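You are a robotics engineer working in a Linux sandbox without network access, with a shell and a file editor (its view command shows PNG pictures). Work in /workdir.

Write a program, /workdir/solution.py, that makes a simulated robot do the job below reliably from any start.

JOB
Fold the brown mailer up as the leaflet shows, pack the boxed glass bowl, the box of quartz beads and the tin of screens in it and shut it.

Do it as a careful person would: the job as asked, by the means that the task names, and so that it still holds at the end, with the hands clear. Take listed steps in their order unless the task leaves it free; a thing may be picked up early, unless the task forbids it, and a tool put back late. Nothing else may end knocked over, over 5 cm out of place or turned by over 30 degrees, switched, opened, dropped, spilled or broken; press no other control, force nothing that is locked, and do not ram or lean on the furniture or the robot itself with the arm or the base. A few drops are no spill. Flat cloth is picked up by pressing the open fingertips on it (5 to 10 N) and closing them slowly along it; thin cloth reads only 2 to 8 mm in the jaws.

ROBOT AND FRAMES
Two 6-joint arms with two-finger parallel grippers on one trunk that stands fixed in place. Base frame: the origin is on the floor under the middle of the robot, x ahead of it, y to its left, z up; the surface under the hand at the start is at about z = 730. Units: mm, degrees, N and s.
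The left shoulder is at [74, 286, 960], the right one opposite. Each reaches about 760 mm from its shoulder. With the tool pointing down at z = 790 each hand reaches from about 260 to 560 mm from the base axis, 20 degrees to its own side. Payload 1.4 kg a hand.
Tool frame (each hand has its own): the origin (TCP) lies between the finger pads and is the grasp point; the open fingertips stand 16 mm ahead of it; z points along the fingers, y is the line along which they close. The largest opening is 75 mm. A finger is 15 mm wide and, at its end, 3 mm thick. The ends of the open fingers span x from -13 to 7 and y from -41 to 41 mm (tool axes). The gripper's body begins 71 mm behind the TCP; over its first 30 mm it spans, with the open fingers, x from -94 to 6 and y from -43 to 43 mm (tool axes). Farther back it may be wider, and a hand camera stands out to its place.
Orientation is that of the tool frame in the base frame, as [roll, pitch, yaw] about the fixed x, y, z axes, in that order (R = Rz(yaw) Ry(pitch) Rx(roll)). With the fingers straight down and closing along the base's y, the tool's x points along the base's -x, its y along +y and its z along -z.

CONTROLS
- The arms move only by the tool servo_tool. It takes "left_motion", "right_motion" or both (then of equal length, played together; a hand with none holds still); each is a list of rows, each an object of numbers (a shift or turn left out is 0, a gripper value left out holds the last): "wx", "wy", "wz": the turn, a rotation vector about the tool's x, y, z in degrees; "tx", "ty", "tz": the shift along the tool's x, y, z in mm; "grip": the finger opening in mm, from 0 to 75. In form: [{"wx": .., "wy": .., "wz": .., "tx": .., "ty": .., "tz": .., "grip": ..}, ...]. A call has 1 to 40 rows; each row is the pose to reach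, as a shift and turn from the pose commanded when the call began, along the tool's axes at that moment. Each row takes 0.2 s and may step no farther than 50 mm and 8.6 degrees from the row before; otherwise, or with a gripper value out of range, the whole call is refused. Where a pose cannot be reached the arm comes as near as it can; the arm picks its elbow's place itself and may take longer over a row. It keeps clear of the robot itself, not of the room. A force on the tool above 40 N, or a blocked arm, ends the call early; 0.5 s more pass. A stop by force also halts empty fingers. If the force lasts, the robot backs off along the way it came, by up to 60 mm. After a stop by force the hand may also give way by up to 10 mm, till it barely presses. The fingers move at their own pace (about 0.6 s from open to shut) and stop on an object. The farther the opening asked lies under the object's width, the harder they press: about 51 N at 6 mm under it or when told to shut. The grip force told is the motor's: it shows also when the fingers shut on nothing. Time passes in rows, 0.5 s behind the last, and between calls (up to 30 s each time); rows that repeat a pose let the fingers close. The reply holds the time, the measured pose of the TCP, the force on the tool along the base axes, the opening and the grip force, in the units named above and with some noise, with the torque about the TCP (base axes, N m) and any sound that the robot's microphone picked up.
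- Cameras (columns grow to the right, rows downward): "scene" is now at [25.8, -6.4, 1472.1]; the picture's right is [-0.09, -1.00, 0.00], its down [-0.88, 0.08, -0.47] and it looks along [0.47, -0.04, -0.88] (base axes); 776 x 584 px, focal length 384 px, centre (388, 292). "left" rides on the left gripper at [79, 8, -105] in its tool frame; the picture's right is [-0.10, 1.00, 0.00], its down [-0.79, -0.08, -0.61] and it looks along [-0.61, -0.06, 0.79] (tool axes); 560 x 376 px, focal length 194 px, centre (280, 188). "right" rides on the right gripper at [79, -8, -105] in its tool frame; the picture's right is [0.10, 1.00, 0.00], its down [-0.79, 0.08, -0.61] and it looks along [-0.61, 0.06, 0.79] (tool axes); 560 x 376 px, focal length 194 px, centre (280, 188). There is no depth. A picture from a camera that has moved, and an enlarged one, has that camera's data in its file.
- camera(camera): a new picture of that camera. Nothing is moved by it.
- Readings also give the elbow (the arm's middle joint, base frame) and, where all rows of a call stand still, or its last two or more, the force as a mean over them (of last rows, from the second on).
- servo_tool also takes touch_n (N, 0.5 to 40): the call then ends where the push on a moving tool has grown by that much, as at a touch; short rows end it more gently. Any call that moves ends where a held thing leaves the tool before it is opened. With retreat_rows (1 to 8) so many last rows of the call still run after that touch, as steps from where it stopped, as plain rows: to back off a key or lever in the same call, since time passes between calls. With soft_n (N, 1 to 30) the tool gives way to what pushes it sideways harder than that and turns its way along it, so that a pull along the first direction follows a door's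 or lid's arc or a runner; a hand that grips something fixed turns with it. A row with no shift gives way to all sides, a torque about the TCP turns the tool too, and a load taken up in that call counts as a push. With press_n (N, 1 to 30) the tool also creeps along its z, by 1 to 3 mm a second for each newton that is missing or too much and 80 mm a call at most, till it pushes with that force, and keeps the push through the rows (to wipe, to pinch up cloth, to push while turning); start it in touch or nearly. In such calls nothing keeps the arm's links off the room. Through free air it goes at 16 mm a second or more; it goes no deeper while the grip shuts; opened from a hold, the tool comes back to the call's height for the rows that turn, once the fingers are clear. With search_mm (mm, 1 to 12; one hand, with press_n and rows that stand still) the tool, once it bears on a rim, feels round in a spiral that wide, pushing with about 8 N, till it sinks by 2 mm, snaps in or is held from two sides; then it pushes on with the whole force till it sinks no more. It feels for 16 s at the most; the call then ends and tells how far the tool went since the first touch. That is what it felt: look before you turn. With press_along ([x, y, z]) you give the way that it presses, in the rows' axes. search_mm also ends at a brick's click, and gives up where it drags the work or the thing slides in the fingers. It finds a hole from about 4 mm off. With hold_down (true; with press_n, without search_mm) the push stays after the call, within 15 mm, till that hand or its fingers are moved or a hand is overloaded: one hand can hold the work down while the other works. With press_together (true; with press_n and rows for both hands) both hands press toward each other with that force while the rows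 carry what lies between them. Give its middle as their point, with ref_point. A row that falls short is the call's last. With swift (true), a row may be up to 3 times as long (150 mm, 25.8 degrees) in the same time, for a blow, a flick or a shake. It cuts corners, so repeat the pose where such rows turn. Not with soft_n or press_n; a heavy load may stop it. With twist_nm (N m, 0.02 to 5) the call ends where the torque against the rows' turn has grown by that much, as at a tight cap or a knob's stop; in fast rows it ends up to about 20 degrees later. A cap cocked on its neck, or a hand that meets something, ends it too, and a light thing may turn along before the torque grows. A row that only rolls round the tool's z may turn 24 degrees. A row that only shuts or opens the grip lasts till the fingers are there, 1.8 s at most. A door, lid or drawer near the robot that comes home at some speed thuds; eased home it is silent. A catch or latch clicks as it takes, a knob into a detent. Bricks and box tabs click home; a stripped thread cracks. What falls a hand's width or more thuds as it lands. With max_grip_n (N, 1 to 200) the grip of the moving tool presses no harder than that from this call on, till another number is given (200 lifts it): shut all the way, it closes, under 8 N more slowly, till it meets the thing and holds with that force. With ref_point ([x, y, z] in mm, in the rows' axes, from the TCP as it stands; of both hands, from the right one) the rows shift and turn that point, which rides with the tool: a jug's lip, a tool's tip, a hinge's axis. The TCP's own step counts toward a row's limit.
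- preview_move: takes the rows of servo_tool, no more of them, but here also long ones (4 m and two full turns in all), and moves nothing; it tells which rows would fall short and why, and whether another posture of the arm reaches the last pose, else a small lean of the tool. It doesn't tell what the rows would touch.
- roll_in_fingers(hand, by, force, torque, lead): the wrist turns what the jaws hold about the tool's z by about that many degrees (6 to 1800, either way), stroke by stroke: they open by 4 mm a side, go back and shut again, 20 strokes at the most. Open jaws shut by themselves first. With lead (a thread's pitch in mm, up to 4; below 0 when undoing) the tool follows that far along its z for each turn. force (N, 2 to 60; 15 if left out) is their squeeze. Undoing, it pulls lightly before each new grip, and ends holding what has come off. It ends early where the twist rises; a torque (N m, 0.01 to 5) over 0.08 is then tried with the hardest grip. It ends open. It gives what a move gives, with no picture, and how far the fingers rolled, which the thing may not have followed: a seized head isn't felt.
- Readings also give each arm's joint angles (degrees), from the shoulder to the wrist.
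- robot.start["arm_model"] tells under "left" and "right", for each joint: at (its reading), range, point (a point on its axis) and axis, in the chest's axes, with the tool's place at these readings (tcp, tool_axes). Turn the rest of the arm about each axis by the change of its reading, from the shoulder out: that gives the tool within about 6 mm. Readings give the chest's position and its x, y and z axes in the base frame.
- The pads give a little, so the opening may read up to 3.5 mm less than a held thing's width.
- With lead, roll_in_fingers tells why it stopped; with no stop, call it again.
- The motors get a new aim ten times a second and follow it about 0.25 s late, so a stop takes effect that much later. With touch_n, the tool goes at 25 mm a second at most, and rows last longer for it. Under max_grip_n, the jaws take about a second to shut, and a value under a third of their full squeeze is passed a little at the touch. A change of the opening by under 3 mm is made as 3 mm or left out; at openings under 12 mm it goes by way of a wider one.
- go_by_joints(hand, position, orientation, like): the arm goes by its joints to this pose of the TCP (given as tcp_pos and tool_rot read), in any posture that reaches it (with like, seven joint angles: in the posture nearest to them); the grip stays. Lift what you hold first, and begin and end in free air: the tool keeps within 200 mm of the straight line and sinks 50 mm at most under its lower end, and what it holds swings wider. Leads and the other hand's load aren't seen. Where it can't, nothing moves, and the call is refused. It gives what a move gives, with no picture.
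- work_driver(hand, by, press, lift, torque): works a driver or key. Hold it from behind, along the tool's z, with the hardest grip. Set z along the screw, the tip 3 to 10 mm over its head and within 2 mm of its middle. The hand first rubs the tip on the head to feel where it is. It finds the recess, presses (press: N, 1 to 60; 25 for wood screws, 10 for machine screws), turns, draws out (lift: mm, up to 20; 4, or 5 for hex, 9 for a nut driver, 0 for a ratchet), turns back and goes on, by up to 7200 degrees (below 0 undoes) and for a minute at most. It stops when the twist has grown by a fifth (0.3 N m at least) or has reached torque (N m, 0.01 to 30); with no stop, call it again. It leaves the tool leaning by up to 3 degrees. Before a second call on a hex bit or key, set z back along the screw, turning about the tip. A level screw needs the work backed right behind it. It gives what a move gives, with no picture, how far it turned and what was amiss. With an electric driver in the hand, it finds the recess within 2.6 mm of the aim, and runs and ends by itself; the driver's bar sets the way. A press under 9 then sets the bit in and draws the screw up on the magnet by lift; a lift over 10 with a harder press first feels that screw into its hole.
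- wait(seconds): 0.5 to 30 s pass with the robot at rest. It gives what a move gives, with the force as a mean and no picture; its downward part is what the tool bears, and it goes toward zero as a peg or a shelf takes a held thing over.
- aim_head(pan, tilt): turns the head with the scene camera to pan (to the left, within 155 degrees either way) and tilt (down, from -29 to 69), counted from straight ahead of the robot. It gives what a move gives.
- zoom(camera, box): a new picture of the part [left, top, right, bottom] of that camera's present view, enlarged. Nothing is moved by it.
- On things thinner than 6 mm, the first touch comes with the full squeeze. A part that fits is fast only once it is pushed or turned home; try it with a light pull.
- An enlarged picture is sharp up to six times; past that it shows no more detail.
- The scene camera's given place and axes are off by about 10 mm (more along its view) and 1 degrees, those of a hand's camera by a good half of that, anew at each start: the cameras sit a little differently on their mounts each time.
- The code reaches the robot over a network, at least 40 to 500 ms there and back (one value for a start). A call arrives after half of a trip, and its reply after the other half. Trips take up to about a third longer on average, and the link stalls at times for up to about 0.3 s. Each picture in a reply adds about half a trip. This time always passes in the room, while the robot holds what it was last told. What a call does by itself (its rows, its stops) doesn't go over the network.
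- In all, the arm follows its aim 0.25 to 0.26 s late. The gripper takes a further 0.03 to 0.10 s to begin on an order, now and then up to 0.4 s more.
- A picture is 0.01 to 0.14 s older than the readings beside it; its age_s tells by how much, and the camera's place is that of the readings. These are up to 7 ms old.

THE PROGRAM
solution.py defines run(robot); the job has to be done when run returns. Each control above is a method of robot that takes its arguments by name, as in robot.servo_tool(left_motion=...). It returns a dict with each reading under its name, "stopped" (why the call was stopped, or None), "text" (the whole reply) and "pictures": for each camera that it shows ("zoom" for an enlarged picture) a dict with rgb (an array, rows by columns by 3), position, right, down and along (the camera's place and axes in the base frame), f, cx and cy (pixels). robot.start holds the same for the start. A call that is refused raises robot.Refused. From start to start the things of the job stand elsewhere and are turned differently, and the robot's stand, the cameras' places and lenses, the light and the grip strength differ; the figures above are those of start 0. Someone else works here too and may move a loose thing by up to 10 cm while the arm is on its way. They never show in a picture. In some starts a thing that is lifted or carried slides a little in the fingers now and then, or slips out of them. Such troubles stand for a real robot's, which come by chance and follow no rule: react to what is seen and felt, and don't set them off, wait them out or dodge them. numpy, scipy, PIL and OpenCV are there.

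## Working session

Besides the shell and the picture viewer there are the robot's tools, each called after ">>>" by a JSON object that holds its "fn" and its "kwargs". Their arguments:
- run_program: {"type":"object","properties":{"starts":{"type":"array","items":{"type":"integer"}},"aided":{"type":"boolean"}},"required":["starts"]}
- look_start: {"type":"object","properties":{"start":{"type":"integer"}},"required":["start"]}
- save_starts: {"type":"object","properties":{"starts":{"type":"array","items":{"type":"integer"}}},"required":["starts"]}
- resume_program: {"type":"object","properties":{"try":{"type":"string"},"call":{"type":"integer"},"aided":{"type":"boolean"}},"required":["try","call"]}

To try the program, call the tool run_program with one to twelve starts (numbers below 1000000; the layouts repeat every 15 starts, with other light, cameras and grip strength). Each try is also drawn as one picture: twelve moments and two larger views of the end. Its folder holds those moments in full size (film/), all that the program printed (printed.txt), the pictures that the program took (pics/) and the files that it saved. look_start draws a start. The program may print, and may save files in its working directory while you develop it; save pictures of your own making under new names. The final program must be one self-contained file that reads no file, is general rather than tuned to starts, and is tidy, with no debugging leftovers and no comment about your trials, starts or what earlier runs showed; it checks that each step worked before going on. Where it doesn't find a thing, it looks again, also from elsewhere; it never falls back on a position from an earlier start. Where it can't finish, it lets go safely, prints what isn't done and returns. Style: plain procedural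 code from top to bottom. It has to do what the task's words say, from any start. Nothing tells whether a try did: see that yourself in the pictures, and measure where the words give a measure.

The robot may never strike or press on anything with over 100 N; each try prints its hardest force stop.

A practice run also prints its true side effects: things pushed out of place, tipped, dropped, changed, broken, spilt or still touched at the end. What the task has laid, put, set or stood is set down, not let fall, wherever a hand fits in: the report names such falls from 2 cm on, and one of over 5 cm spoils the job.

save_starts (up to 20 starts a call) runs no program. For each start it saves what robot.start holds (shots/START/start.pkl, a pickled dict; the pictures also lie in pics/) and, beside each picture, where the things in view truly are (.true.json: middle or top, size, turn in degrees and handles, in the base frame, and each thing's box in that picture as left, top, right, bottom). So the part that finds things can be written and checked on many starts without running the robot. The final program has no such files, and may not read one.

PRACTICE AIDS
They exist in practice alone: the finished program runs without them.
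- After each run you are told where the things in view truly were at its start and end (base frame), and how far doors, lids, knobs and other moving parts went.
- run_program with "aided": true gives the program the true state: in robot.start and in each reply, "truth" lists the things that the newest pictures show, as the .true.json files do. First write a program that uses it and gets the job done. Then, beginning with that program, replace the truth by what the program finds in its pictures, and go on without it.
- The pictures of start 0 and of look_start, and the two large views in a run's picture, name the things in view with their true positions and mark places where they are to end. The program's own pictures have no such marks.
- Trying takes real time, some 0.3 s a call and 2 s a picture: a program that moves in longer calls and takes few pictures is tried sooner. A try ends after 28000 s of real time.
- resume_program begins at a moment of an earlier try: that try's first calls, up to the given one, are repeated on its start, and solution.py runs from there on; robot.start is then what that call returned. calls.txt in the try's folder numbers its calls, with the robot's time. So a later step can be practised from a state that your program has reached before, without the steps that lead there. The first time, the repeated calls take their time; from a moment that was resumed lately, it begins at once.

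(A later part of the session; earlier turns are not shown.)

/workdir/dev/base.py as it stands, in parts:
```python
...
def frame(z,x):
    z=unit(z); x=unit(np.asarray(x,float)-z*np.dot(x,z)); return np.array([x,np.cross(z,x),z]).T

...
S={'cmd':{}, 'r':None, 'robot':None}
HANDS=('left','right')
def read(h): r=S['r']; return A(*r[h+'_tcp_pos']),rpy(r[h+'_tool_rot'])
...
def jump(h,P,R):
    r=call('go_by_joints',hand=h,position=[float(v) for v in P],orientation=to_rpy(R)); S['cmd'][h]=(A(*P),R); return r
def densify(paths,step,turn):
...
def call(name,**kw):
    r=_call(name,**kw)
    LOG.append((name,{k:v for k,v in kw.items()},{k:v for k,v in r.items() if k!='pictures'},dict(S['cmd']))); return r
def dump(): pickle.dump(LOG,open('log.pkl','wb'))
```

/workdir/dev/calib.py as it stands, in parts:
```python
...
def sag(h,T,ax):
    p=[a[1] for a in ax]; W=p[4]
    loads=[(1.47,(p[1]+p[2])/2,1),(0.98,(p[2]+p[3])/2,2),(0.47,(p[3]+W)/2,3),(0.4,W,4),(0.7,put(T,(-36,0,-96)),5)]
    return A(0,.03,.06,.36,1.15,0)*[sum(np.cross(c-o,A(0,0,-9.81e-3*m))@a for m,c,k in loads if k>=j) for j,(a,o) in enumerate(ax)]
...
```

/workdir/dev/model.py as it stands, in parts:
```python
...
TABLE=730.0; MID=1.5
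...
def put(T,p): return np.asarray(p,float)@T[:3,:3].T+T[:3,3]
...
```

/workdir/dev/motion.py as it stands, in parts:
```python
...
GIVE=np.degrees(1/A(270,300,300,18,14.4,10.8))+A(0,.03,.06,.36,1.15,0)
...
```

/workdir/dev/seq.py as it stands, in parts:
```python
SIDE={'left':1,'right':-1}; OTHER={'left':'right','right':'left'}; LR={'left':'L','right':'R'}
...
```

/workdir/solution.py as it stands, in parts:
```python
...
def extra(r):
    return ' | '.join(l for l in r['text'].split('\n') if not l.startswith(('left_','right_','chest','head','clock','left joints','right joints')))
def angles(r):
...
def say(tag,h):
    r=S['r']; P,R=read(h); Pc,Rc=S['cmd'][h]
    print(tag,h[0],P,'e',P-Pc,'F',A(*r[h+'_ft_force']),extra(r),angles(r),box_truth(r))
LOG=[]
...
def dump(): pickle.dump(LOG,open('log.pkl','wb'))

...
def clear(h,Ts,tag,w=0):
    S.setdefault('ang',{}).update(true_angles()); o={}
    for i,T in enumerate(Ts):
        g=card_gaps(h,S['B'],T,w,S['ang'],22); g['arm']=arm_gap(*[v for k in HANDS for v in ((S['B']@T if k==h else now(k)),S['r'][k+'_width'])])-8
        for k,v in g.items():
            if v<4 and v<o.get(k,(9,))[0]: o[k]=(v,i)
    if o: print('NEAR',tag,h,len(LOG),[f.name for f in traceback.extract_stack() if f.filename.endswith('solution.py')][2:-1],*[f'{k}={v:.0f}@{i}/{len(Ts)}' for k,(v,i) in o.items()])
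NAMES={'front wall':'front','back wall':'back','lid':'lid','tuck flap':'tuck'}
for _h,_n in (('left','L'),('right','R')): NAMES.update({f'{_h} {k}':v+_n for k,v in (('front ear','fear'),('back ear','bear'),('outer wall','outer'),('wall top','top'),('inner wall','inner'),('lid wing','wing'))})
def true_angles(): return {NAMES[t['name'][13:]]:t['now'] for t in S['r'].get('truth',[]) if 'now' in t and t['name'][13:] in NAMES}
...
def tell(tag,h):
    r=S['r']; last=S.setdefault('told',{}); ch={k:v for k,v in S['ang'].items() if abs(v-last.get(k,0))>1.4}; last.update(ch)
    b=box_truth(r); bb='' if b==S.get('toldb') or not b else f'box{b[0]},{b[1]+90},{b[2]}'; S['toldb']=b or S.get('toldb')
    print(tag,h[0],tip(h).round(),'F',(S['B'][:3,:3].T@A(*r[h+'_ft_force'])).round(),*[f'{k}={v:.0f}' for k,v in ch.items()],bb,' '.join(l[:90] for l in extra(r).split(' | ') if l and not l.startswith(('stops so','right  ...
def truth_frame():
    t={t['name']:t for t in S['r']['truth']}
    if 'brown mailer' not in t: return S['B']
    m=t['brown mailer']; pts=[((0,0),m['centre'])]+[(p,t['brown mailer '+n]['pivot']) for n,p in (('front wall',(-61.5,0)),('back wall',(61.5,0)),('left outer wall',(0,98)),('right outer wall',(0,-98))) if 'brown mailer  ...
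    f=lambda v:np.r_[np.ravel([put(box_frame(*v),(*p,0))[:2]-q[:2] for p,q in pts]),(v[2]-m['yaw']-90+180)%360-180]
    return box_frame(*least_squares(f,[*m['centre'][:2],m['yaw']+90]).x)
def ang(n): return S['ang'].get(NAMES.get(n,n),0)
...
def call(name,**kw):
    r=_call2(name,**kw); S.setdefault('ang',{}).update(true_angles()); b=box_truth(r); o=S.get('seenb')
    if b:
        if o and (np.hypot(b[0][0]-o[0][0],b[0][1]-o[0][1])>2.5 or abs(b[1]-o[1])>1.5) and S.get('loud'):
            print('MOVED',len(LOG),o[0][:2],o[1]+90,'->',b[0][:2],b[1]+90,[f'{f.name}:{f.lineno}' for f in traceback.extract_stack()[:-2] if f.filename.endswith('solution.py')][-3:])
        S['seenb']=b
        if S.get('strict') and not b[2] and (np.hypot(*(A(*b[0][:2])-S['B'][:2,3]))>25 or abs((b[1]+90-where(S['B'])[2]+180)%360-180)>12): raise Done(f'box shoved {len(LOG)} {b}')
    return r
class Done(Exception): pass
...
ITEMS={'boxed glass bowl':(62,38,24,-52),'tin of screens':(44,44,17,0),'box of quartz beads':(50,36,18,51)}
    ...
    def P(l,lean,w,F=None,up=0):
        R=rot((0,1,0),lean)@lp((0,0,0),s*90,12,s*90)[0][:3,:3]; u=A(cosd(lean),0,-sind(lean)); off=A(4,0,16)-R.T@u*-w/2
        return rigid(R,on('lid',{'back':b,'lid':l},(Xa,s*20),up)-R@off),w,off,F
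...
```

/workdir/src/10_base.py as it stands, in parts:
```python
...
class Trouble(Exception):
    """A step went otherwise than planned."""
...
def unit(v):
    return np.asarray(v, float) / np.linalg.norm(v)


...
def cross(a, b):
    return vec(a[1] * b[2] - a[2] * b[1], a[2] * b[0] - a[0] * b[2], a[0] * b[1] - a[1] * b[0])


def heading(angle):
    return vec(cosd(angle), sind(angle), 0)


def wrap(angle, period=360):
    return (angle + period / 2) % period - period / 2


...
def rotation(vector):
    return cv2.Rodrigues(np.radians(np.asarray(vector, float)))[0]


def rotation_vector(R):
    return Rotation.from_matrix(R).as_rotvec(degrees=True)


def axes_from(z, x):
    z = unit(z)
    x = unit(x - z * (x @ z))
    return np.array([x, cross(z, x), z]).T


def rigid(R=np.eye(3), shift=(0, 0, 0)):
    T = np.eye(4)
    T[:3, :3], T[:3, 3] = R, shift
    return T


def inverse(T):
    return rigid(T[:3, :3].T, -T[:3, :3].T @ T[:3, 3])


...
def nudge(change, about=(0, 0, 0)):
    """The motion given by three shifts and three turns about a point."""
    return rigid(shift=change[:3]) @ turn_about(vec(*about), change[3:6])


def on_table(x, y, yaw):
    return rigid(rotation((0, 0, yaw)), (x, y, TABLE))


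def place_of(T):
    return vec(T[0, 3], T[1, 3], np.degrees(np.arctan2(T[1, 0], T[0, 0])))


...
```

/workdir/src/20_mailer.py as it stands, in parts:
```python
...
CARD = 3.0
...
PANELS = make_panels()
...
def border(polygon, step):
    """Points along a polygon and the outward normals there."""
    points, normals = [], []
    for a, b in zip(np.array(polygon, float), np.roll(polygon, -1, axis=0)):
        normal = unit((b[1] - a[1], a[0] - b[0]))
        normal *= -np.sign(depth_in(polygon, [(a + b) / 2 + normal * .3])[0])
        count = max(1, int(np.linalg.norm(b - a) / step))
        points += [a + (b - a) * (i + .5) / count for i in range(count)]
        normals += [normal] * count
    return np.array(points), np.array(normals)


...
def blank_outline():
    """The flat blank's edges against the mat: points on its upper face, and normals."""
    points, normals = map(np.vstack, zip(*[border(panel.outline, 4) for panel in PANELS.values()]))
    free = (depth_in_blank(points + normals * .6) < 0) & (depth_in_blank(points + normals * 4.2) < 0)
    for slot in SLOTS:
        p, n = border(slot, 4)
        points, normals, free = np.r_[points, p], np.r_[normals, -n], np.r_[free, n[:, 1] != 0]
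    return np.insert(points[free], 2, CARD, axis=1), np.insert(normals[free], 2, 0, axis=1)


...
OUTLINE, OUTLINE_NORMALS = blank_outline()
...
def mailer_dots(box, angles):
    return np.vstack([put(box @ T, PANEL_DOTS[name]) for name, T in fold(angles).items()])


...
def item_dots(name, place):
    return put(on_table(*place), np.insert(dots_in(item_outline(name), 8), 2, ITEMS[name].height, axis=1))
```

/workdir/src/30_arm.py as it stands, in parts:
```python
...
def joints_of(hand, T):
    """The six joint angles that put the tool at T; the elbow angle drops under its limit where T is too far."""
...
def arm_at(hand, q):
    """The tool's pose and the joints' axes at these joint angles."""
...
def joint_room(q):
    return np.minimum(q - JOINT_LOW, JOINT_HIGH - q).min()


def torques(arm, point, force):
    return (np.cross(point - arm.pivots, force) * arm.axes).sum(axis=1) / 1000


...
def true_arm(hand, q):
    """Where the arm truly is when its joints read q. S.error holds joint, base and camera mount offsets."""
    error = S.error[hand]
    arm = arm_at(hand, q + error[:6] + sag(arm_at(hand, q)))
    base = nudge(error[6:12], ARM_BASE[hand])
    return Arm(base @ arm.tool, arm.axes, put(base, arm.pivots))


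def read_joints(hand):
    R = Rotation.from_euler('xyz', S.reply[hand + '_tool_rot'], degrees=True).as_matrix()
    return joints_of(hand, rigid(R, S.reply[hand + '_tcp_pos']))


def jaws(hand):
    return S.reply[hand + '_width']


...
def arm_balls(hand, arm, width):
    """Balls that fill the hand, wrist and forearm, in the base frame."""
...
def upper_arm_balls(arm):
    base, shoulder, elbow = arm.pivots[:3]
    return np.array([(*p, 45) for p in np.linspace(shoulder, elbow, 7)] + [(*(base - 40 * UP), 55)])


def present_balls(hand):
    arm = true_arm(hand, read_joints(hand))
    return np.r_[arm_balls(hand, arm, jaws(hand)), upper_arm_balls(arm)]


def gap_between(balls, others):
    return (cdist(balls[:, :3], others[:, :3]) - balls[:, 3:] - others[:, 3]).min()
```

```bash
cd /workdir/src; python3 - <<'E'
s=open('20_mailer.py').read()
s=s.replace("""        normal = unit((b[1] - a[1], a[0] - b[0]))
""","""        if np.linalg.norm(b - a) < 5:
            continue
        normal = unit((b[1] - a[1], a[0] - b[0]))
""")
s=s.replace("""        points, normals, free = np.r_[points, p], np.r_[normals, -n], np.r_[free, n[:, 1] != 0]""","""        points, normals, free = np.r_[points, p], np.r_[normals, -n], np.r_[free, np.ones(len(p), bool)]""")
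open('20_mailer.py','w').write(s)
E
cat > 40_motion.py <<'E'
# ---------------------------------------------------------------------------------------------- moving

Pose = namedtuple('Pose', 'frame width tip force')  # `tip` is the point of the tool that pushes with `force`
LEVERS = vec(8, 8, 6, 4, 3.5, 2)  # about how many mm a degree of each joint moves the hand


def call(name, **arguments):
    try:
        reply = getattr(S.robot, name)(**arguments)
    except S.robot.Refused as refusal:
        raise Trouble(f'{name} was refused: {refusal}')
    if 'left_tcp_pos' in reply:
        S.reply = reply
    return reply


def wait(seconds):
    call('wait', seconds=seconds)


def take_reading_as_aim(hand):
    S.aim[hand] = arm_at(hand, read_joints(hand)).tool
    S.aim_exact[hand] = False


def renew_aim(hand):
    """Rows count from the pose last commanded; after a stop only an absolute move makes that known again."""
    T = S.aim[hand]
    call('go_by_joints', hand=hand, position=T[:3, 3].tolist(),
         orientation=Rotation.from_matrix(T[:3, :3]).as_euler('xyz', degrees=True).tolist())
    S.aim_exact[hand] = True


def play(hand, targets, step=30, **options):
    """Takes the tool through (commanded frame, opening) pairs in rows of at most `step` mm."""
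    rows, last = [], S.aim[hand]
    for T, width in targets:
        shift, turn = T[:3, 3] - last[:3, 3], rotation_vector(last[:3, :3].T @ T[:3, :3])
        count = max(1, int(np.ceil(max(np.linalg.norm(shift) / step, np.linalg.norm(turn) / 8))))
        rows += [(rigid(last[:3, :3] @ rotation(turn * t), last[:3, 3] + shift * t), width)
                 for t in np.arange(1, count + 1) / count]
        last = T
    for first in range(0, len(rows), 40):
        motion = []
        for T, width in rows[first:first + 40]:
            change = inverse(S.aim[hand]) @ T
            values = [*change[:3, 3], *rotation_vector(change[:3, :3]), width]
            motion.append(dict(zip(('tx', 'ty', 'tz', 'wx', 'wy', 'wz', 'grip'), map(float, values))))
        reply = call('servo_tool', **{hand + '_motion': motion}, **options)
        S.aim[hand] = rows[first:first + 40][-1][0]
        if reply['stopped'] and 'held thing' not in reply['stopped']:
            for each in HANDS:
                take_reading_as_aim(each)
            raise Trouble(f'the {hand} hand was stopped: {reply["stopped"]}')
        if reply['stopped'] or any(key.startswith(hand + ' hand out of reach') for key in reply):
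            take_reading_as_aim(hand)
            return


def lean(towards, tilt, camera):
    """Tool axes of a hand that leans by `tilt` towards a heading, with its camera at another heading."""
    R = rotation(heading(towards + 90) * tilt)
    return axes_from(-R[:, 2], R @ heading(camera))


def pose(R, point, width=0, force=None, tip=TIP):
    return Pose(rigid(R, vec(*point) - R @ tip), width, tip, force)


def shifted(p, shift, width=None):
    return Pose(rigid(shift=shift) @ p.frame, p.width if width is None else width, p.tip, None)


def drawn_back(p, distance):
    return shifted(p, -distance * p.frame[:3, 2])


def astride(panel, point, towards, flip, width, force=None, off=0):
    """The jaws on both faces of a panel, their tips at a point of it, the hand in its plane towards a heading."""
    R = panel[:3, :3] @ axes_from(-heading(towards), flip * heading(towards + 90))
    return pose(R, put(panel, (*point, CARD / 2 + off)), width, force)


def ideal_joints(hand, p, box):
    """The joint readings at which the hand truly has this pose and pushes with its force."""
    error = S.error[hand]
    true = joints_of(hand, inverse(nudge(error[6:12], ARM_BASE[hand])) @ box @ p.frame)
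    q = true - error[:6] - sag(arm_at(hand, true - error[:6] - sag(arm_at(hand, true))))
    if p.force is not None:
        arm = arm_at(hand, q)
        q = q + GIVE * torques(arm, put(arm.tool, p.tip), box[:3, :3] @ p.force)
    return q


def joints_for(hand, p, box=None):
    """Like ideal_joints, but within the joints' limits: the tip keeps its place, the hand leans otherwise."""
    q = ideal_joints(hand, p, S.box if box is None else box)
    if joint_room(q) > 2:
        return q
    goal = arm_at(hand, q).tool if q[2] > FOREARM_BEND + 5 else (S.box if box is None else box) @ p.frame

    def miss(joints):
        T = arm_at(hand, joints).tool
        return np.r_[put(T, p.tip) - put(goal, p.tip), .3 * rotation_vector(T[:3, :3] @ goal[:3, :3].T)]

    low, high = JOINT_LOW + 2, JOINT_HIGH - 2
    return least_squares(miss, np.clip(q, low + .1, high - .1), bounds=(low, high), max_nfev=20).x


def go(hand, *poses, step=30, **options):
    """Straight through these poses."""
    play(hand, [(arm_at(hand, joints_for(hand, p)).tool, p.width) for p in poses], step, **options)


def tool_now(hand):
    return inverse(S.box) @ true_arm(hand, read_joints(hand)).tool


def miss_of(hand, p):
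    """How far the tip lies from where the pose would have it, in the box frame."""
    return put(tool_now(hand), p.tip) - put(p.frame, p.tip)


def leaflet_gap(points):
    """Distance from the leaflet, which leans back from its front edge."""
    x, y, z = put(inverse(S.leaflet.frame), points).T
    return np.max([(z * 193 - x * 265) / 328, -x, np.abs(y) - S.leaflet.width / 2, z - 265], axis=0)


def obstacle_tree(without=None):
    items = [item_dots(name, place) for name, place in S.items.items() if name != without]
    return cKDTree(np.vstack([mailer_dots(S.box, S.angles)] + items))


def spare_room(hand, q, width, tree, others):
    """What is left of the safety distances to things, table, leaflet, trunk, other arm and own upper arm."""
    arm = true_arm(hand, q)
    balls = arm_balls(hand, arm, width)
    if S.carried and hand == 'right':
        balls = np.r_[[(*put(arm.tool, (0, y, 8)), 24) for y in (-14, 14)], balls]
    centres, radii = balls[:, :3], balls[:, 3]
    coarse = balls[(radii > 6) | (np.arange(len(balls)) % 4 == 0)]
    plate = np.hypot(np.maximum(centres[:, 0] - 150, 0), np.maximum(centres[:, 2] - 893, 0))
    mast = np.hypot(centres[:, 0], centres[:, 1]) - 60
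    return np.minimum(40, [(tree.query(centres, distance_upper_bound=95)[0] - radii).min() - 16,
                           (centres[:, 2] - radii).min() - TABLE - 12,
                           (leaflet_gap(centres) - radii).min() - 22,
                           (np.minimum(plate, mast) - radii).min() - 16,
                           gap_between(coarse, others) - 22,
                           gap_between(coarse[coarse[:, 3] < 15], upper_arm_balls(arm)) - 18])


def find_way(hand, start, goal, width):
    """Joint angles to pass on the shortest clear way, from a road map that grows until it has one."""
    tree, others = obstacle_tree(S.carried), present_balls(OTHER[hand])
    ends = [(q, spare_room(hand, q, width, tree, others)) for q in (start, goal)]

    def clear(q):
        allowed = np.minimum(0, np.min([room + .2 * np.linalg.norm((q - end) * LEVERS) for end, room in ends], axis=0))
        return joint_room(q) > 1 and (spare_room(hand, q, width, tree, others) > allowed - 2).all()

    @functools.lru_cache(None)
    def passable(i, j):
        count = int(np.linalg.norm((nodes[i] - nodes[j]) * LEVERS) / 14) + 2
        order = sorted(range(1, count), key=lambda k: -(k & -k))
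        return all(clear(nodes[i] + (nodes[j] - nodes[i]) * k / count) for k in order)

    random = np.random.default_rng(len(S.angles))
    nodes, blocked = [start, goal], set()
    for spread in (0, 30, 50, 70, 90, 110, 130):
        for _ in range(24 if spread else 0):
            share = random.choice([0, 1, random.uniform()])
            T = arm_at(hand, start + (goal - start) * share + random.normal(size=6) * spread / 12).tool
            shift = random.normal(size=3) * spread * .6 + random.uniform() * spread * (UP - T[:3, 2]) * .8
            q = joints_of(hand, rigid(shift=shift) @ T)
            if joint_room(q) > 4 and clear(q):
                nodes.append(q)
        lengths = cdist(np.array(nodes) * LEVERS, np.array(nodes) * LEVERS) + 60
        while True:
            for i, j in blocked:
                lengths[i, j] = lengths[j, i] = 0
            previous = dijkstra(lengths, indices=1, return_predecessors=True)[1]
            if previous[0] < 0:
                break
            way = [0]
            while way[-1] != 1:
                way.append(previous[way[-1]])
            bad = next((leg for leg in zip(way, way[1:]) if not passable(*sorted(leg))), None)
            if bad is None:
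                return [nodes[i] for i in way]
            blocked.add(bad)
    raise Trouble(f'no clear way for the {hand} hand')


def swing(hand, way, width):
    """Along a way of joint angles, with a short halt at each corner."""
    targets = []
    for a, b in zip(way, way[1:]):
        count = int(np.linalg.norm((b - a) * LEVERS) / 30) + 2
        shares = (1 - np.cos(np.linspace(0, np.pi, count + 2)[1:])) / 2
        targets += [(arm_at(hand, a + (b - a) * t).tool, width) for t in (*shares, 1)]
    play(hand, targets, 45)


def travel(hand, p):
    """To a pose by a way that keeps clear of everything known."""
    start = np.clip(joints_of(hand, S.aim[hand]), JOINT_LOW + 1.5, JOINT_HIGH - 1.5)
    swing(hand, find_way(hand, start, joints_for(hand, p), max(p.width, jaws(hand) * bool(S.carried))), p.width)


def standby_pose(hand):
    s = SIDE[hand]
    return pose(lean(s * 90, 10, s * 120), (-30, s * 235, 160))


def stand_by(*hands):
    """Beside the mailer, where the hands hide nothing of it and their cameras see it from both sides."""
    for hand in hands or HANDS:
        travel(hand, standby_pose(hand))
        if not S.aim_exact[hand]:
            renew_aim(hand)


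def park(hand):
    """Far to the side and high up, out of the head camera's view."""
    s = SIDE[hand]
    T = rigid(lean(0, 0, s * 130), (250, s * 520, 1000))
    swing(hand, [joints_of(hand, S.aim[hand]), joints_of(hand, T)], 0)
    renew_aim(hand)


E
cat > 50_survey.py <<'E'
# ---------------------------------------------------------------------------------------------- pictures

MAP_STEP, MAP_CORNER, MAP_SIZE = 3, vec(120, -720), (310, 500)
Leaflet = namedtuple('Leaflet', 'frame width')


def given_camera(picture):
    return rigid(np.array([picture['right'], picture['down'], picture['along']]).T, picture['position'])


def develop(picture, camera):
    """A picture with its colours balanced on the mat and sorted into card and mat."""
    rgb = cv2.GaussianBlur(picture['rgb'].astype('f4'), (0, 0), .8) + 4
    red, blue = np.log(rgb[..., 0] / rgb[..., 1]), np.log(rgb[..., 2] / rgb[..., 1])
    green = (red < -.12) & (red > -.42) & (blue < -.02) & (blue > -.35)
    if green.mean() > .01:
        red_cast, blue_cast = np.median(red[green]) + .23, np.median(blue[green]) + .14
        rgb = rgb / np.exp([red_cast, 0, blue_cast]).astype('f4')
        red, blue = red - red_cast, blue - blue_cast
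    return SimpleNamespace(rgb=rgb, red=red, blue=blue, camera=camera, given=given_camera(picture), f=picture['f'],
                           centre=vec(picture['cx'], picture['cy']) - .5,
                           card=((red > .08) & (blue < -.12) & (blue > -.62)).astype('f4'),
                           mat=((red < -.12) & (red > -.45) & (blue < 0)).astype('f4'))


def project(view, points, camera=None):
    camera = view.camera if camera is None else camera
    local = (np.asarray(points, float) - camera[:3, 3]) @ camera[:3, :3]
    return local[..., :2] / np.maximum(local[..., 2:], 1) * view.f + view.centre


def back_project(view, pixels, z):
    rays = np.insert((np.asarray(pixels, float) - view.centre) / view.f, 2, 1, axis=-1) @ view.camera[:3, :3].T
    return view.camera[:3, 3] + rays * (z - view.camera[2, 3]) / rays[..., 2:]


def sample(image, pixels, outside=0):
    return map_coordinates(image, [pixels[..., 1], pixels[..., 0]], order=1, cval=outside)


def scene_view():
    picture = call('camera', camera='scene')['pictures']['scene']
    S.overview = develop(picture, S.scene_error @ given_camera(picture))
    return S.overview


def close_view(points):
    """An enlarged picture of the head camera that holds these points."""
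    pixels = project(S.overview, points, S.scene_error @ S.overview.given)
    size = vec(*S.overview.card.shape[::-1])
    span = size * np.clip((np.ptp(pixels, axis=0) / size).max(), 1 / 6, 1)
    corner = np.clip((pixels.min(axis=0) + pixels.max(axis=0) - span) / 2, 0, size - span)
    picture = call('zoom', camera='scene', box=[*map(float, corner), *map(float, corner + span)])['pictures']['zoom']
    return develop(picture, S.scene_error @ given_camera(picture))


def hand_view(hand):
    wait(.5)
    picture = call('camera', camera=hand)['pictures'][hand]
    view = develop(picture, None)
    view.joints = read_joints(hand)
    view.mount = inverse(arm_at(hand, view.joints).tool) @ view.given
    view.camera = true_arm(hand, view.joints).tool @ view.mount @ nudge(S.error[hand][12:])
    return view


def table_map(view, image):
    """The image as seen from straight above: rows go along x, columns along y."""
    cells = np.indices(MAP_SIZE).transpose(1, 2, 0) * MAP_STEP + MAP_CORNER
    return sample(image, project(view, np.insert(cells, 2, TABLE, axis=-1)))


def map_points(mask):
    return np.float32(np.argwhere(mask) * MAP_STEP + MAP_CORNER)


def largest_patch(mask):
    count, labels, stats, _ = cv2.connectedComponentsWithStats(mask.astype('u1'))
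    return labels == 1 + stats[1:, cv2.CC_STAT_AREA].argmax() if count > 1 else mask


def opened(mask, size):
    return cv2.morphologyEx(mask.astype('u1'), cv2.MORPH_OPEN, np.ones((size, size), 'u1')) > 0


# ---------------------------------------------------------------------------------------------- the room

def find_table(view):
    mat = opened(table_map(view, view.mat) > .5, 3)
    if mat.sum() * MAP_STEP ** 2 < 1e5:
        raise Trouble('the table is not in view')
    return cv2.boxPoints(cv2.minAreaRect(map_points(mat)))


def find_leaflet(view):
    """The large pale sheet on the table; its frame lies at the middle of its front edge."""
    brightness = view.rgb[..., 1]
    pale = (brightness > 1.35 * np.median(brightness[view.mat > 0])) & (np.abs(view.red) < .09)
    table = np.zeros(MAP_SIZE, 'u1')
    cv2.fillPoly(table, [np.int32((S.table - MAP_CORNER) / MAP_STEP)[:, ::-1]], 1)
    mask = (table_map(view, pale.astype('f4')) > .5) & (cv2.erode(table, np.ones((9, 9), 'u1')) > 0)
    patch = largest_patch(cv2.morphologyEx(mask.astype('u1'), cv2.MORPH_CLOSE, np.ones((3, 3), 'u1')))
    if patch.sum() * MAP_STEP ** 2 < 8e3:
        raise Trouble('the leaflet is not in view')
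    points = map_points(patch)
    foot = max((((points @ heading(a)[:2] < (points @ heading(a)[:2]).min() + 9).sum(), a) for a in range(-40, 41)))[1]
    along = put(inverse(on_table(0, 0, foot)), np.insert(points, 2, TABLE, axis=1))
    edge = along[along[:, 0] < along[:, 0].min() + 25]
    left, width = edge[:, 1].max() + MAP_STEP, max(420, np.ptp(edge[:, 1]))
    return Leaflet(on_table(0, 0, foot) @ rigid(shift=(edge[:, 0].min() - MAP_STEP, left - width / 2, 0)), width)


def find_blank(view):
    """Slides the blank's shape over the table, turned every way."""
    evidence = cv2.resize(table_map(view, view.card - view.mat), None, fx=.5, fy=.5, interpolation=cv2.INTER_AREA)
    step, reach = 2 * MAP_STEP, 60
    evidence = cv2.copyMakeBorder(evidence, reach, reach, reach, reach, cv2.BORDER_CONSTANT)
    best = (-np.inf,)
    for yaw in range(-180, 180, 2):
        shape = np.zeros((2 * reach + 1,) * 2, 'u1')
        for panel in PANELS.values():
            corners = np.array(panel.outline) @ rotation((0, 0, yaw))[:2, :2].T / step + reach
            cv2.fillPoly(shape, [np.int32(corners[:, ::-1] * 16)], 1, shift=4)
        template = 2 * np.float32(shape) - cv2.dilate(shape, np.ones((7, 7), 'u1'))
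        _, score, _, (column, row) = cv2.minMaxLoc(cv2.matchTemplate(evidence, template, cv2.TM_CCORR))
        best = max(best, (score / np.abs(template).sum(), row, column, yaw))
    if best[0] < .4:
        raise Trouble('the flat mailer is not in view')
    return on_table(*(vec(*best[1:3]) * step + MAP_CORNER + MAP_STEP / 2), best[3])


def picture_normals(view, points, along, outward, camera=None):
    """Where edge points lie in the picture, and the edges' outward normals there."""
    pixels = project(view, points, camera)
    tangent = project(view, points + along, camera) - pixels
    normals = tangent[:, ::-1] * (1, -1) / (np.linalg.norm(tangent, axis=1, keepdims=True) + 1e-9)
    return pixels, normals * np.sign(((project(view, points + outward, camera) - pixels) * normals).sum(1))[:, None]


def card_ends(view, pixels, normals, reach):
    """How far along each normal card gives way to the mat, and whether it does."""
    offsets = np.arange(-reach - 3, reach + 3.01, .5)
    line = pixels[:, None] + offsets[:, None] * normals[:, None]
    warmth = sample(view.rgb[..., 0] - view.rgb[..., 2], line, np.nan)
    fall = np.nan_to_num(warmth[:, :-2] - warmth[:, 2:])
    i, each = fall[:, 5:-5].argmax(axis=1) + 5, np.arange(len(pixels))
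    a, b, c = fall[each, i - 1], fall[each, i], fall[each, i + 1]
    red = sample(view.red, line)
    found = ((b > 3) & (b >= a) & (b >= c) & (red[each, i - 5] > .03)
             & (red[each, np.minimum(i + 8, len(offsets) - 1)] < -.1))
    return offsets[i + 1] + .25 * (a - c) / np.minimum(a - 2 * b + c, -1e-3), found


def camera_from_blank(view, reaches=(14, 9, 6, 3, 3)):
    """The camera's pose as the flat blank's outline tells it, or None where too little of that is seen."""
    points, outward = put(S.box, OUTLINE), OUTLINE_NORMALS @ S.box[:3, :3].T
    along = np.cross(outward, UP)

    def agreement(camera):
        inside, outside = project(view, points - 6 * outward, camera), project(view, points + 6 * outward, camera)
        return (sample(view.card, inside) * sample(view.mat, outside)).sum()

    camera = max((view.camera @ rigid(rotation(turn)) for turn in itertools.product((0, -3, 3, -6, 6), repeat=3)),
                 key=agreement)
    middle = points.mean(axis=0)
    for reach in reaches:
        pixels, normals = picture_normals(view, points, along, outward, camera)
        offsets, found = card_ends(view, pixels, normals, reach)
        found &= (points - camera[:3, 3]) @ camera[:3, 2] > 20
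        if found.sum() < 60:
            return None
        targets = (pixels + offsets[:, None] * normals)[found]

        def misses(change):
            seen = project(view, points[found], nudge(change, middle) @ camera)
            return np.r_[((seen - targets) * normals[found]).sum(axis=1), change * .01]

        fit = least_squares(misses, np.zeros(6), loss='cauchy', f_scale=reach / 6)
        camera = nudge(fit.x, middle) @ camera
    good = np.abs(fit.fun[:-6]) < 1 + view.f / 1500
    return camera if good.sum() > 110 and good.mean() > .7 else None


E
cat > /tmp/t.py <<'E'
import glob,time,pickle,json
for f in sorted(glob.glob('/workdir/src/[12345]*.py')): exec(open(f).read())
np.set_printoptions(precision=1,suppress=True,linewidth=200)
for s in range(15):
    st=pickle.load(open(f'/workdir/shots/{s}/start.pkl','rb')); p=st['pictures']['scene']; th={t['name']:t for t in json.load(open(f'/workdir/shots/{s}/pics/000_scene.true.json'))['things']}
    t=time.time(); v=develop(p,given_camera(p)); S.table=find_table(v); L=find_leaflet(v); S.box=find_blank(v); c=camera_from_blank(v,(6,3,3)); m=th.get('brown mailer'); l=th.get('mailer leaflet')
    print(s,place_of(S.box),m and (m['centre'][:2],m['yaw']+90),'tab',S.table.min(0),S.table.max(0),'leaf',place_of(L.frame),round(L.width),l and (l['centre'][0]-96,l['centre'][1],l['yaw']+90),c is not None and c[:3,3]-v.camera[:3,3],round(time.time()-t,1))
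E
python3 /tmp/t.py
```

```text
0 [439.5  55.5   8. ] ([441.0, 68.0], 7.0) tab [ 204. -492.] [651. 378.] leaf [559.4 168.3  21. ] 420 (553.0, -285.0, 0.0) [-12.  -24.1  15.6] 0.7
1 [433.5 169.5   4. ] ([407.0, 173.0], 4.0) tab [ 216. -507.] [777. 402.] leaf [ 514.7 -540.1    1. ] 420 (484.0, -273.0, 2.0) [ 18.3   1.8 -12.4] 0.6
2 [487.5 271.5  16. ] ([490.0, 275.0], 16.0) tab [ 238.9 -397.5] [790.3 492.8] leaf [ 594.8 -435.1    1. ] 420 None [ 4.3 -4.9  0.1] 0.6
3 [469.5 247.5  -2. ] ([480.0, 261.0], -2.0) tab [ 326.1 -361.3] [879.5 539.6] leaf [ 653.7 -138.1    1. ] 420 None [ -8.9   0.5 -13.2] 0.6
4 [445.5 277.5  60. ] ([440.0, 262.0], 60.0) tab [ 249. -330.] [804. 570.] leaf [ 590.3 -108.2    1. ] 420 None [ 9.7 11.8 -7.5] 0.6
5 [385.5  31.5  16. ] ([382.0, 27.0], 16.0) tab [ 243.  -541.5] [797.4 351.5] leaf [ 603. -330.    0.] 420 None [1.  0.3 1.6] 0.6
6 [319.5  91.5   6. ] ([290.0, 96.0], 5.0) tab [ 213.5 -503.7] [778.1 394.3] leaf [ 576. -288.    0.] 420 None [ 21.1 -15.7   3.8] 0.6
7 [343.5 355.5  -2. ] ([342.0, 346.0], -2.0) tab [ 198. -336.] [756. 564.] leaf [ 544.6 -109.1    3. ] 427 None [ 1.8  9.5 -6.6] 0.6
8 [385.5  25.5  22. ] ([403.0, 42.0], 22.0) tab [ 227.4 -573.9] [785.2 332.7] leaf [570.4 119.9  21. ] 420 None [  0.8 -14.   -9.6] 0.6
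9 [463.5 235.5  -2. ] ([451.0, 237.0], -3.0) tab [ 253.6 -409.8] [816.1 498.6] leaf [ 595.3 -186.     4. ] 420 None [ 11.2   0.8 -10.6] 0.6
10 [415.5 133.5  16. ] ([417.0, 142.0], 16.0) tab [ 287.4 -460.2] [848.2 442.7] leaf [ 627. -235.   -2.] 424 None [10.2 -5.8 -9.2] 0.6
11 [439.5 133.5 -32. ] ([453.0, 122.0], -32.0) tab [ 229.5 -540.8] [787.3 367.2] leaf [ 593.8 -321.3    1. ] 420 None [ -1.   17.4 -17.4] 0.6
12 [385.5 235.5   0. ] ([398.0, 228.0], 0.0) tab [ 177.9 -383. ] [729.8 510. ] leaf [ 517.5 -170.7   -1. ] 420 None [-15.4  12.5   2.3] 0.6
13 [361.5 127.5  20. ] ([365.0, 124.0], 21.0) tab [ 189.  -489.7] [737.9 406. ] leaf [ 540.3 -278.5   -1. ] 420 None [-7.3 10.2 -7.7] 0.6
14 [397.5 127.5  30. ] ([391.0, 125.0], 29.0) tab [ 251.2 -484.1] [803.  405.1] leaf [ 553.6 -213.2   -8. ] 420 None [0.5 0.3 3.9] 0.6
```

```bash
cd /workdir/src; cat > 55_calib.py <<'E'
# ---------------------------------------------------------------------------------------------- calibration

ERROR_SPREAD = vec(1, 1, 1, 2, 2, 3, 6, 6, 4, .7, 1, .7, 4, 4, 8, 1, 1, 1)
SEEN_TIP = vec(5.5, 0, 16)  # the point of the shut fingers that stands highest in the hand's picture


def tip_pixel(views):
    """Where the shut fingertips end in a hand's pictures, or None if they never stood before card."""
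    u, v = project(views[0], SEEN_TIP, views[0].mount).astype(int)
    warmth = np.max([view.rgb[..., 0] - view.rgb[..., 2] for view in views], axis=0)[v - 35:v + 35, u - 25:u + 25]
    warmth = cv2.resize(warmth, None, fx=8, fy=8, interpolation=cv2.INTER_CUBIC)
    behind, finger = np.median(warmth[:80]), np.percentile(warmth[-80:], 10)
    patch = largest_patch(warmth < (behind + finger) / 2)
    top = patch.any(axis=1).argmax()
    if behind - finger < 15 or not 100 < top < 460:
        return None
    return vec(u - 25 + (np.nonzero(patch[top + 8:top + 32])[1].mean() + .5) / 8 - .5, v - 35 + top / 8 - .5)


def fit_errors():
    """Fits both arms' errors, and the head camera's place beside them, to the hands' pictures of the blank."""
    tips = {hand: tip_pixel(views) if len(views) > 3 else None for hand, views in S.views.items()}
    middle = S.box[:3, 3]

    def world_change(values):
        return nudge(vec(values[0], values[1], 0, 0, 0, values[2]), middle)

    @functools.lru_cache(16)
    def hand_misses(hand, values):
        error = S.error[hand] = vec(*values[3:])
        misses = [error / ERROR_SPREAD * .6]
        for view in S.views[hand]:
            tool = true_arm(hand, view.joints).tool
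            change = world_change(values) @ view.camera @ inverse(tool @ view.mount @ nudge(error[12:]))
            misses += [put(change, put(tool, TIP)) - put(tool, TIP), 5 * rotation_vector(change[:3, :3])]
        if tips[hand] is not None:
            view = S.views[hand][0]
            misses.append((project(view, SEEN_TIP, view.mount @ nudge(error[12:])) - tips[hand]) * (2, 1.5))
        return np.concatenate(misses)

    def all_misses(values):
        return np.r_[values[:3] / (40, 40, 3), hand_misses('left', tuple(values[:21])),
                     hand_misses('right', (*values[:3], *values[21:]))]

    values = least_squares(all_misses, np.r_[0, 0, 0, S.error['left'], S.error['right']], loss='soft_l1',
                           diff_step=None, max_nfev=15).x
    S.error = {'left': values[3:21], 'right': values[21:]}
    change = world_change(values)
    for view in S.views['left'] + S.views['right']:
        view.camera = change @ view.camera
    S.scene_error, S.box = change @ S.scene_error, change @ S.box
    S.table = put(change, np.insert(S.table, 2, 0, axis=1))[:, :2]
    S.leaflet = Leaflet(change @ S.leaflet.frame, S.leaflet.width)
    S.items = {name: place_of(change @ on_table(*place)) for name, place in S.items.items()}


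def viewpoints(hand, lowest):
    """Poses, with their joint angles, from which the hand's camera sees much of the blank."""
    random = np.random.default_rng(len(S.views[hand]))
    tree, others, view = obstacle_tree(), present_balls(OTHER[hand]), S.first_view[hand]
    found = []
    for _ in range(3000):
        point = vec(*random.uniform((-200, -330), (200, 200)), lowest + random.uniform(0, 70))
        p = pose(lean(random.uniform(0, 360), random.uniform(0, 55), random.uniform(0, 360)), point)
        if joint_room(joints_of(hand, S.box @ p.frame)) < 12:
            continue
        camera = p.frame @ view.mount
        pixels = project(view, OUTLINE, camera)
        seen = (np.abs(pixels - view.centre) < view.centre - 15).all(axis=1)
        seen &= (pixels[:, 1] < view.centre[1] + np.abs(pixels[:, 0] - view.centre[0]) - 40)
        seen &= np.linalg.norm(OUTLINE - camera[:3, 3], axis=1) < lowest + 350
        q = joints_for(hand, p)
        if seen.sum() > 210 and spare_room(hand, q, 0, tree, others).min() > lowest / 6:
            found.append((p, q))
        if len(found) == 60:
            break
    return found


def view_blank(hand, count, lowest):
    """Adds pictures of the flat blank from postures as unlike each other as can be."""
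    choices, goal = viewpoints(hand, lowest), len(S.views[hand]) + count
    for _ in range(min(len(choices), 2 * count + 2)):
        taken = [view.joints for view in S.views[hand]] or [read_joints(hand)]
        p, _ = choices.pop(cdist([q for _, q in choices], taken).min(axis=1).argmax() if S.views[hand] else 0)
        travel(hand, p)
        view = hand_view(hand)
        view.camera = camera_from_blank(view)
        if view.camera is not None:
            S.views[hand].append(view)
        if len(S.views[hand]) == goal:
            break
    if not S.views[hand]:
        raise Trouble(f"the {hand} hand's camera does not find the blank")
    fit_errors()


def survey():
    """Finds the table, the leaflet and the flat blank, and sets the head camera right by the blank."""
    for hand in HANDS:
        park(hand)
        S.first_view[hand] = hand_view(hand)
    for pan, tilt in ((4, 58), (16, 54), (-8, 62)):
        call('aim_head', pan=pan, tilt=tilt)
        try:
            S.scene_error = np.eye(4)
            view = scene_view()
            S.box = find_blank(view)
            close = close_view(put(S.box, OUTLINE * 1.15))
            camera = camera_from_blank(close, (20, 12, 6, 4, 4))
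            if camera is None:
                continue
            S.scene_error = camera @ inverse(close.given)
            view.camera = S.scene_error @ view.given
            S.table = find_table(view)
            S.leaflet = find_leaflet(view)
            return
        except Trouble:
            continue
    raise Trouble('the flat mailer and its leaflet were not found')


def calibrate(count):
    for hand in HANDS:
        if not S.views[hand]:
            view_blank(hand, 2, 130)
        view_blank(hand, count, 35)
        travel(hand, Pose(inverse(S.box) @ parked(hand), 0, TIP, None))


E
python3 - <<'E'
s=open('40_motion.py').read()
a=s.index("def park(hand):")
s=s[:a]+'''def parked(hand):
    """Far to the side and high up, out of the head camera's view."""
    return rigid(lean(0, 0, SIDE[hand] * 130), (250, SIDE[hand] * 520, 1000))


def park(hand):
    swing(hand, [joints_of(hand, S.aim[hand]), joints_of(hand, parked(hand))], 0)
    renew_aim(hand)


'''
open('40_motion.py','w').write(s)
E
cat > 80_run.py <<'E'
def begin(robot):
    S.robot, S.reply = robot, robot.start
    S.aim, S.aim_exact, S.first_view = {}, {}, {}
    S.error = {hand: np.zeros(18) for hand in HANDS}
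    S.views = {hand: [] for hand in HANDS}
    S.angles = {name: 0 for name in PANELS if name != 'floor'}
    S.items, S.carried = {}, None
    for hand in HANDS:
        take_reading_as_aim(hand)


E
cat > 90_dev.py <<'E'
# ================================================================ DEV ONLY
import pickle, time, traceback, sys
np.set_printoptions(precision=1,suppress=True,linewidth=200)
D=SimpleNamespace(n=0,truth={},ang={},box=None,told={},toldb=None,log=open('log.txt','w'),t0=time.time(),things={},calls=[])
def log(*a): print(*a,file=D.log,flush=True)
def both(*a): print(*a); log(*a)
NAMES={'front wall':'front','back wall':'back','lid':'lid','tuck flap':'tuck'}
for _h in HANDS: NAMES.update({f'{_h} {k}':f'{_h} {v}' for k,v in (('front ear','front ear'),('back ear','back ear'),('outer wall','outer'),('wall top','top'),('inner wall','inner'),('lid wing','wing'))})
def short(n): return ''.join(w[0] for w in n.split()).replace('l','L',1).replace('r','R',1) if ' ' in n else n
def absorb(r):
    t={t['name']:t for t in r.get('truth',[])}; D.truth=t or D.truth
    D.ang.update({NAMES[k[13:]]:v['now'] for k,v in t.items() if 'now' in v and k[13:] in NAMES})
    if 'brown mailer' in t:
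        m=t['brown mailer']; pts=[((0,0),m['centre'])]+[(p,t['brown mailer '+n]['pivot']) for n,p in (('front wall',(-61.5,0)),('back wall',(61.5,0)),('left outer wall',(0,98)),('right outer wall',(0,-98))) if 'brown mailer '+n in t]
        y=m['yaw']+90; R=rotation((0,0,y))[:2,:2]; c=np.mean([np.array(q[:2])-R@p for p,q in pts],0)
        if len(pts)>3:
            a=np.array([p for p,q in pts],float); b=np.array([q[:2] for p,q in pts],float); a-=a.mean(0); b-=b.mean(0); y2=np.degrees(np.arctan2((a[:,0]*b[:,1]-a[:,1]*b[:,0]).sum(),(a*b).sum())); y+=np.clip(wrap(y2-y),-.5,.5)*.6
        D.box=vec(*c,wrap(y)); D.tilt=m['tilt']
    for n in list(ITEMS)+['mailer leaflet']:
        if n in t:
            p=vec(*t[n]['centre'],t[n]['yaw'],t[n]['tilt']); o=D.things.get(n); D.things[n]=p
            if o is not None and np.linalg.norm((p-o)[:3])>3 and S.__dict__.get('carried')!=n: both('THING MOVED',D.n,n,o,p,site())
def site(k=3): return '<'.join([f'{f.name}:{f.lineno}' for f in traceback.extract_stack()[::-1] if f.filename.endswith('solution.py') and f.lineno<DEV_LINE and f.name not in ('call','play','go','swing','<lambda>','achieve','run')][:k])
DEV_LINE=sys._getframe().f_lineno-30
_call=call
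def call(name,**kw):
    try: r=_call(name,**kw)
    except Trouble as e: both('REFUSED',D.n,site(),str(e)[:200]); raise
    D.n+=1; absorb(r)
    ex=[l[:110] for l in r['text'].split('\n') if l and not l.startswith(('left_','right_','chest','head','clock','left joints','right joints','stops so','truth'))]
    if ex and name in('servo_tool','wait','go_by_joints'): log('   !',D.n,*ex)
    if r.get('stopped'): both('STOP',D.n,site(),r['stopped'][:70])
    return r
def state():
    ch={k:v for k,v in D.ang.items() if abs(v-D.told.get(k,0))>1.4}; D.told.update(ch); s=' '.join(f'{short(k)}={v:.0f}' for k,v in ch.items())
    if D.box is not None and (D.toldb is None or np.abs(D.box-D.toldb).max()>1.3): D.toldb=D.box; s+=f' box{D.box.round()}'+(f't{D.tilt}' if D.tilt else '')
    return s
_go,_travel,_wait=go,travel,wait
def go(hand,*poses,**kw):
    room=min(joint_room(ideal_joints(hand,p,S.box)) for p in poses)
    try: _go(hand,*poses,**kw)
    finally:
        p=poses[-1]; log(D.n,site(1),hand[0],put(p.frame,p.tip).round().astype(int),'e',miss_of(hand,p).round().astype(int),'F',(S.box[:3,:3].T@S.reply[hand+'_ft_force']).round().astype(int),f'w{jaws(hand):.1f}',state(),f'ROOM{room:.0f}' if room<2 else '')
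def travel(hand,p):
    t=time.time(); _travel(hand,p); s=state()
    if s or time.time()-t>4: log(D.n,'travel',site(2),hand[0],s,f'{time.time()-t:.0f}s')
def wait(seconds):
    _wait(seconds); s=state()
    if s: log(D.n,'wait',s)
def keep(name,obj): pickle.dump(obj,open(name+'.pkl','wb'))
_develop=develop
def develop(picture,camera):
    v=_develop(picture,camera); v.raw={k:picture[k] for k in ('rgb','position','right','down','along','f','cx','cy')}; return v
def light(v): return dict(raw={**v.raw,'rgb':cv2.imencode('.png',v.raw['rgb'])[1]},camera=v.camera,joints=getattr(v,'joints',None),mount=getattr(v,'mount',None))
E
cat > 95_exp.py <<'E'
def slide(goal,X,spin,N=12,mu=.7):
    h='left'; P=lambda z,F=None:pose(lean(0,0,spin),(X,0,z),75,F); a=place_of(S.box)
    travel(h,P(40)); go(h,P(10),P(3,vec(0,0,-N)),step=6); tg=[]; c=vec(X,0,0)
    for t in np.linspace(0,1,12):
        B=on_table(*(a+(goal-a)*t)); B2=on_table(*(a+(goal-a)*(t+.01))); v=B[:3,:3].T@unit(put(B2,c)-put(B,c))
        tg.append((arm_at(h,joints_for(h,P(3,v*N*mu+(0,0,-N)),B)).tool,75))
    play(h,tg,6); S.box=B; both('e',miss_of(h,P(3)),D.box); go(h,P(3,vec(0,0,-N/2)),P(8),P(40),step=5); both(goal,D.box); S.box=on_table(*D.box)
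def run(robot):
    begin(robot); absorb(robot.start); survey(); both(place_of(S.box),D.box,S.table.round().tolist(),place_of(S.leaflet.frame),D.things.get('mailer leaflet'))
    data=[light(S.overview)]
    calibrate(5); both('t',round(time.time()-D.t0),place_of(S.box),D.box,S.error,[len(v) for v in S.views.values()])
    scene_view()
    for n in ITEMS: data.append(light(close_view(D.things[n][:3]+np.array([(70,70,0),(-70,-70,0)]))))
    keep('data',(data,D.things,D.box,{h:[light(v) for v in S.views[h]] for h in HANDS}))
    for n in ITEMS: S.items[n]=D.things[n][[0,1,3]]
    goal=vec(385,245,15)
    for i in range(2): slide(goal,40,150)
    both('t',round(time.time()-D.t0))
E
cat > mk.sh <<'E'
#!/bin/sh
# mk.sh dev -> with dev hooks; mk.sh -> final program
cd /workdir/src
if [ "$1" = dev ]; then cat [1-8]*.py 9*.py > ../solution.py; else cat [1-8]*.py | python3 -c "import sys; print(sys.stdin.read().rstrip())" > ../solution.py; fi
python3 -m py_compile ../solution.py
E
sh mk.sh dev
```

```text
(no output)
```

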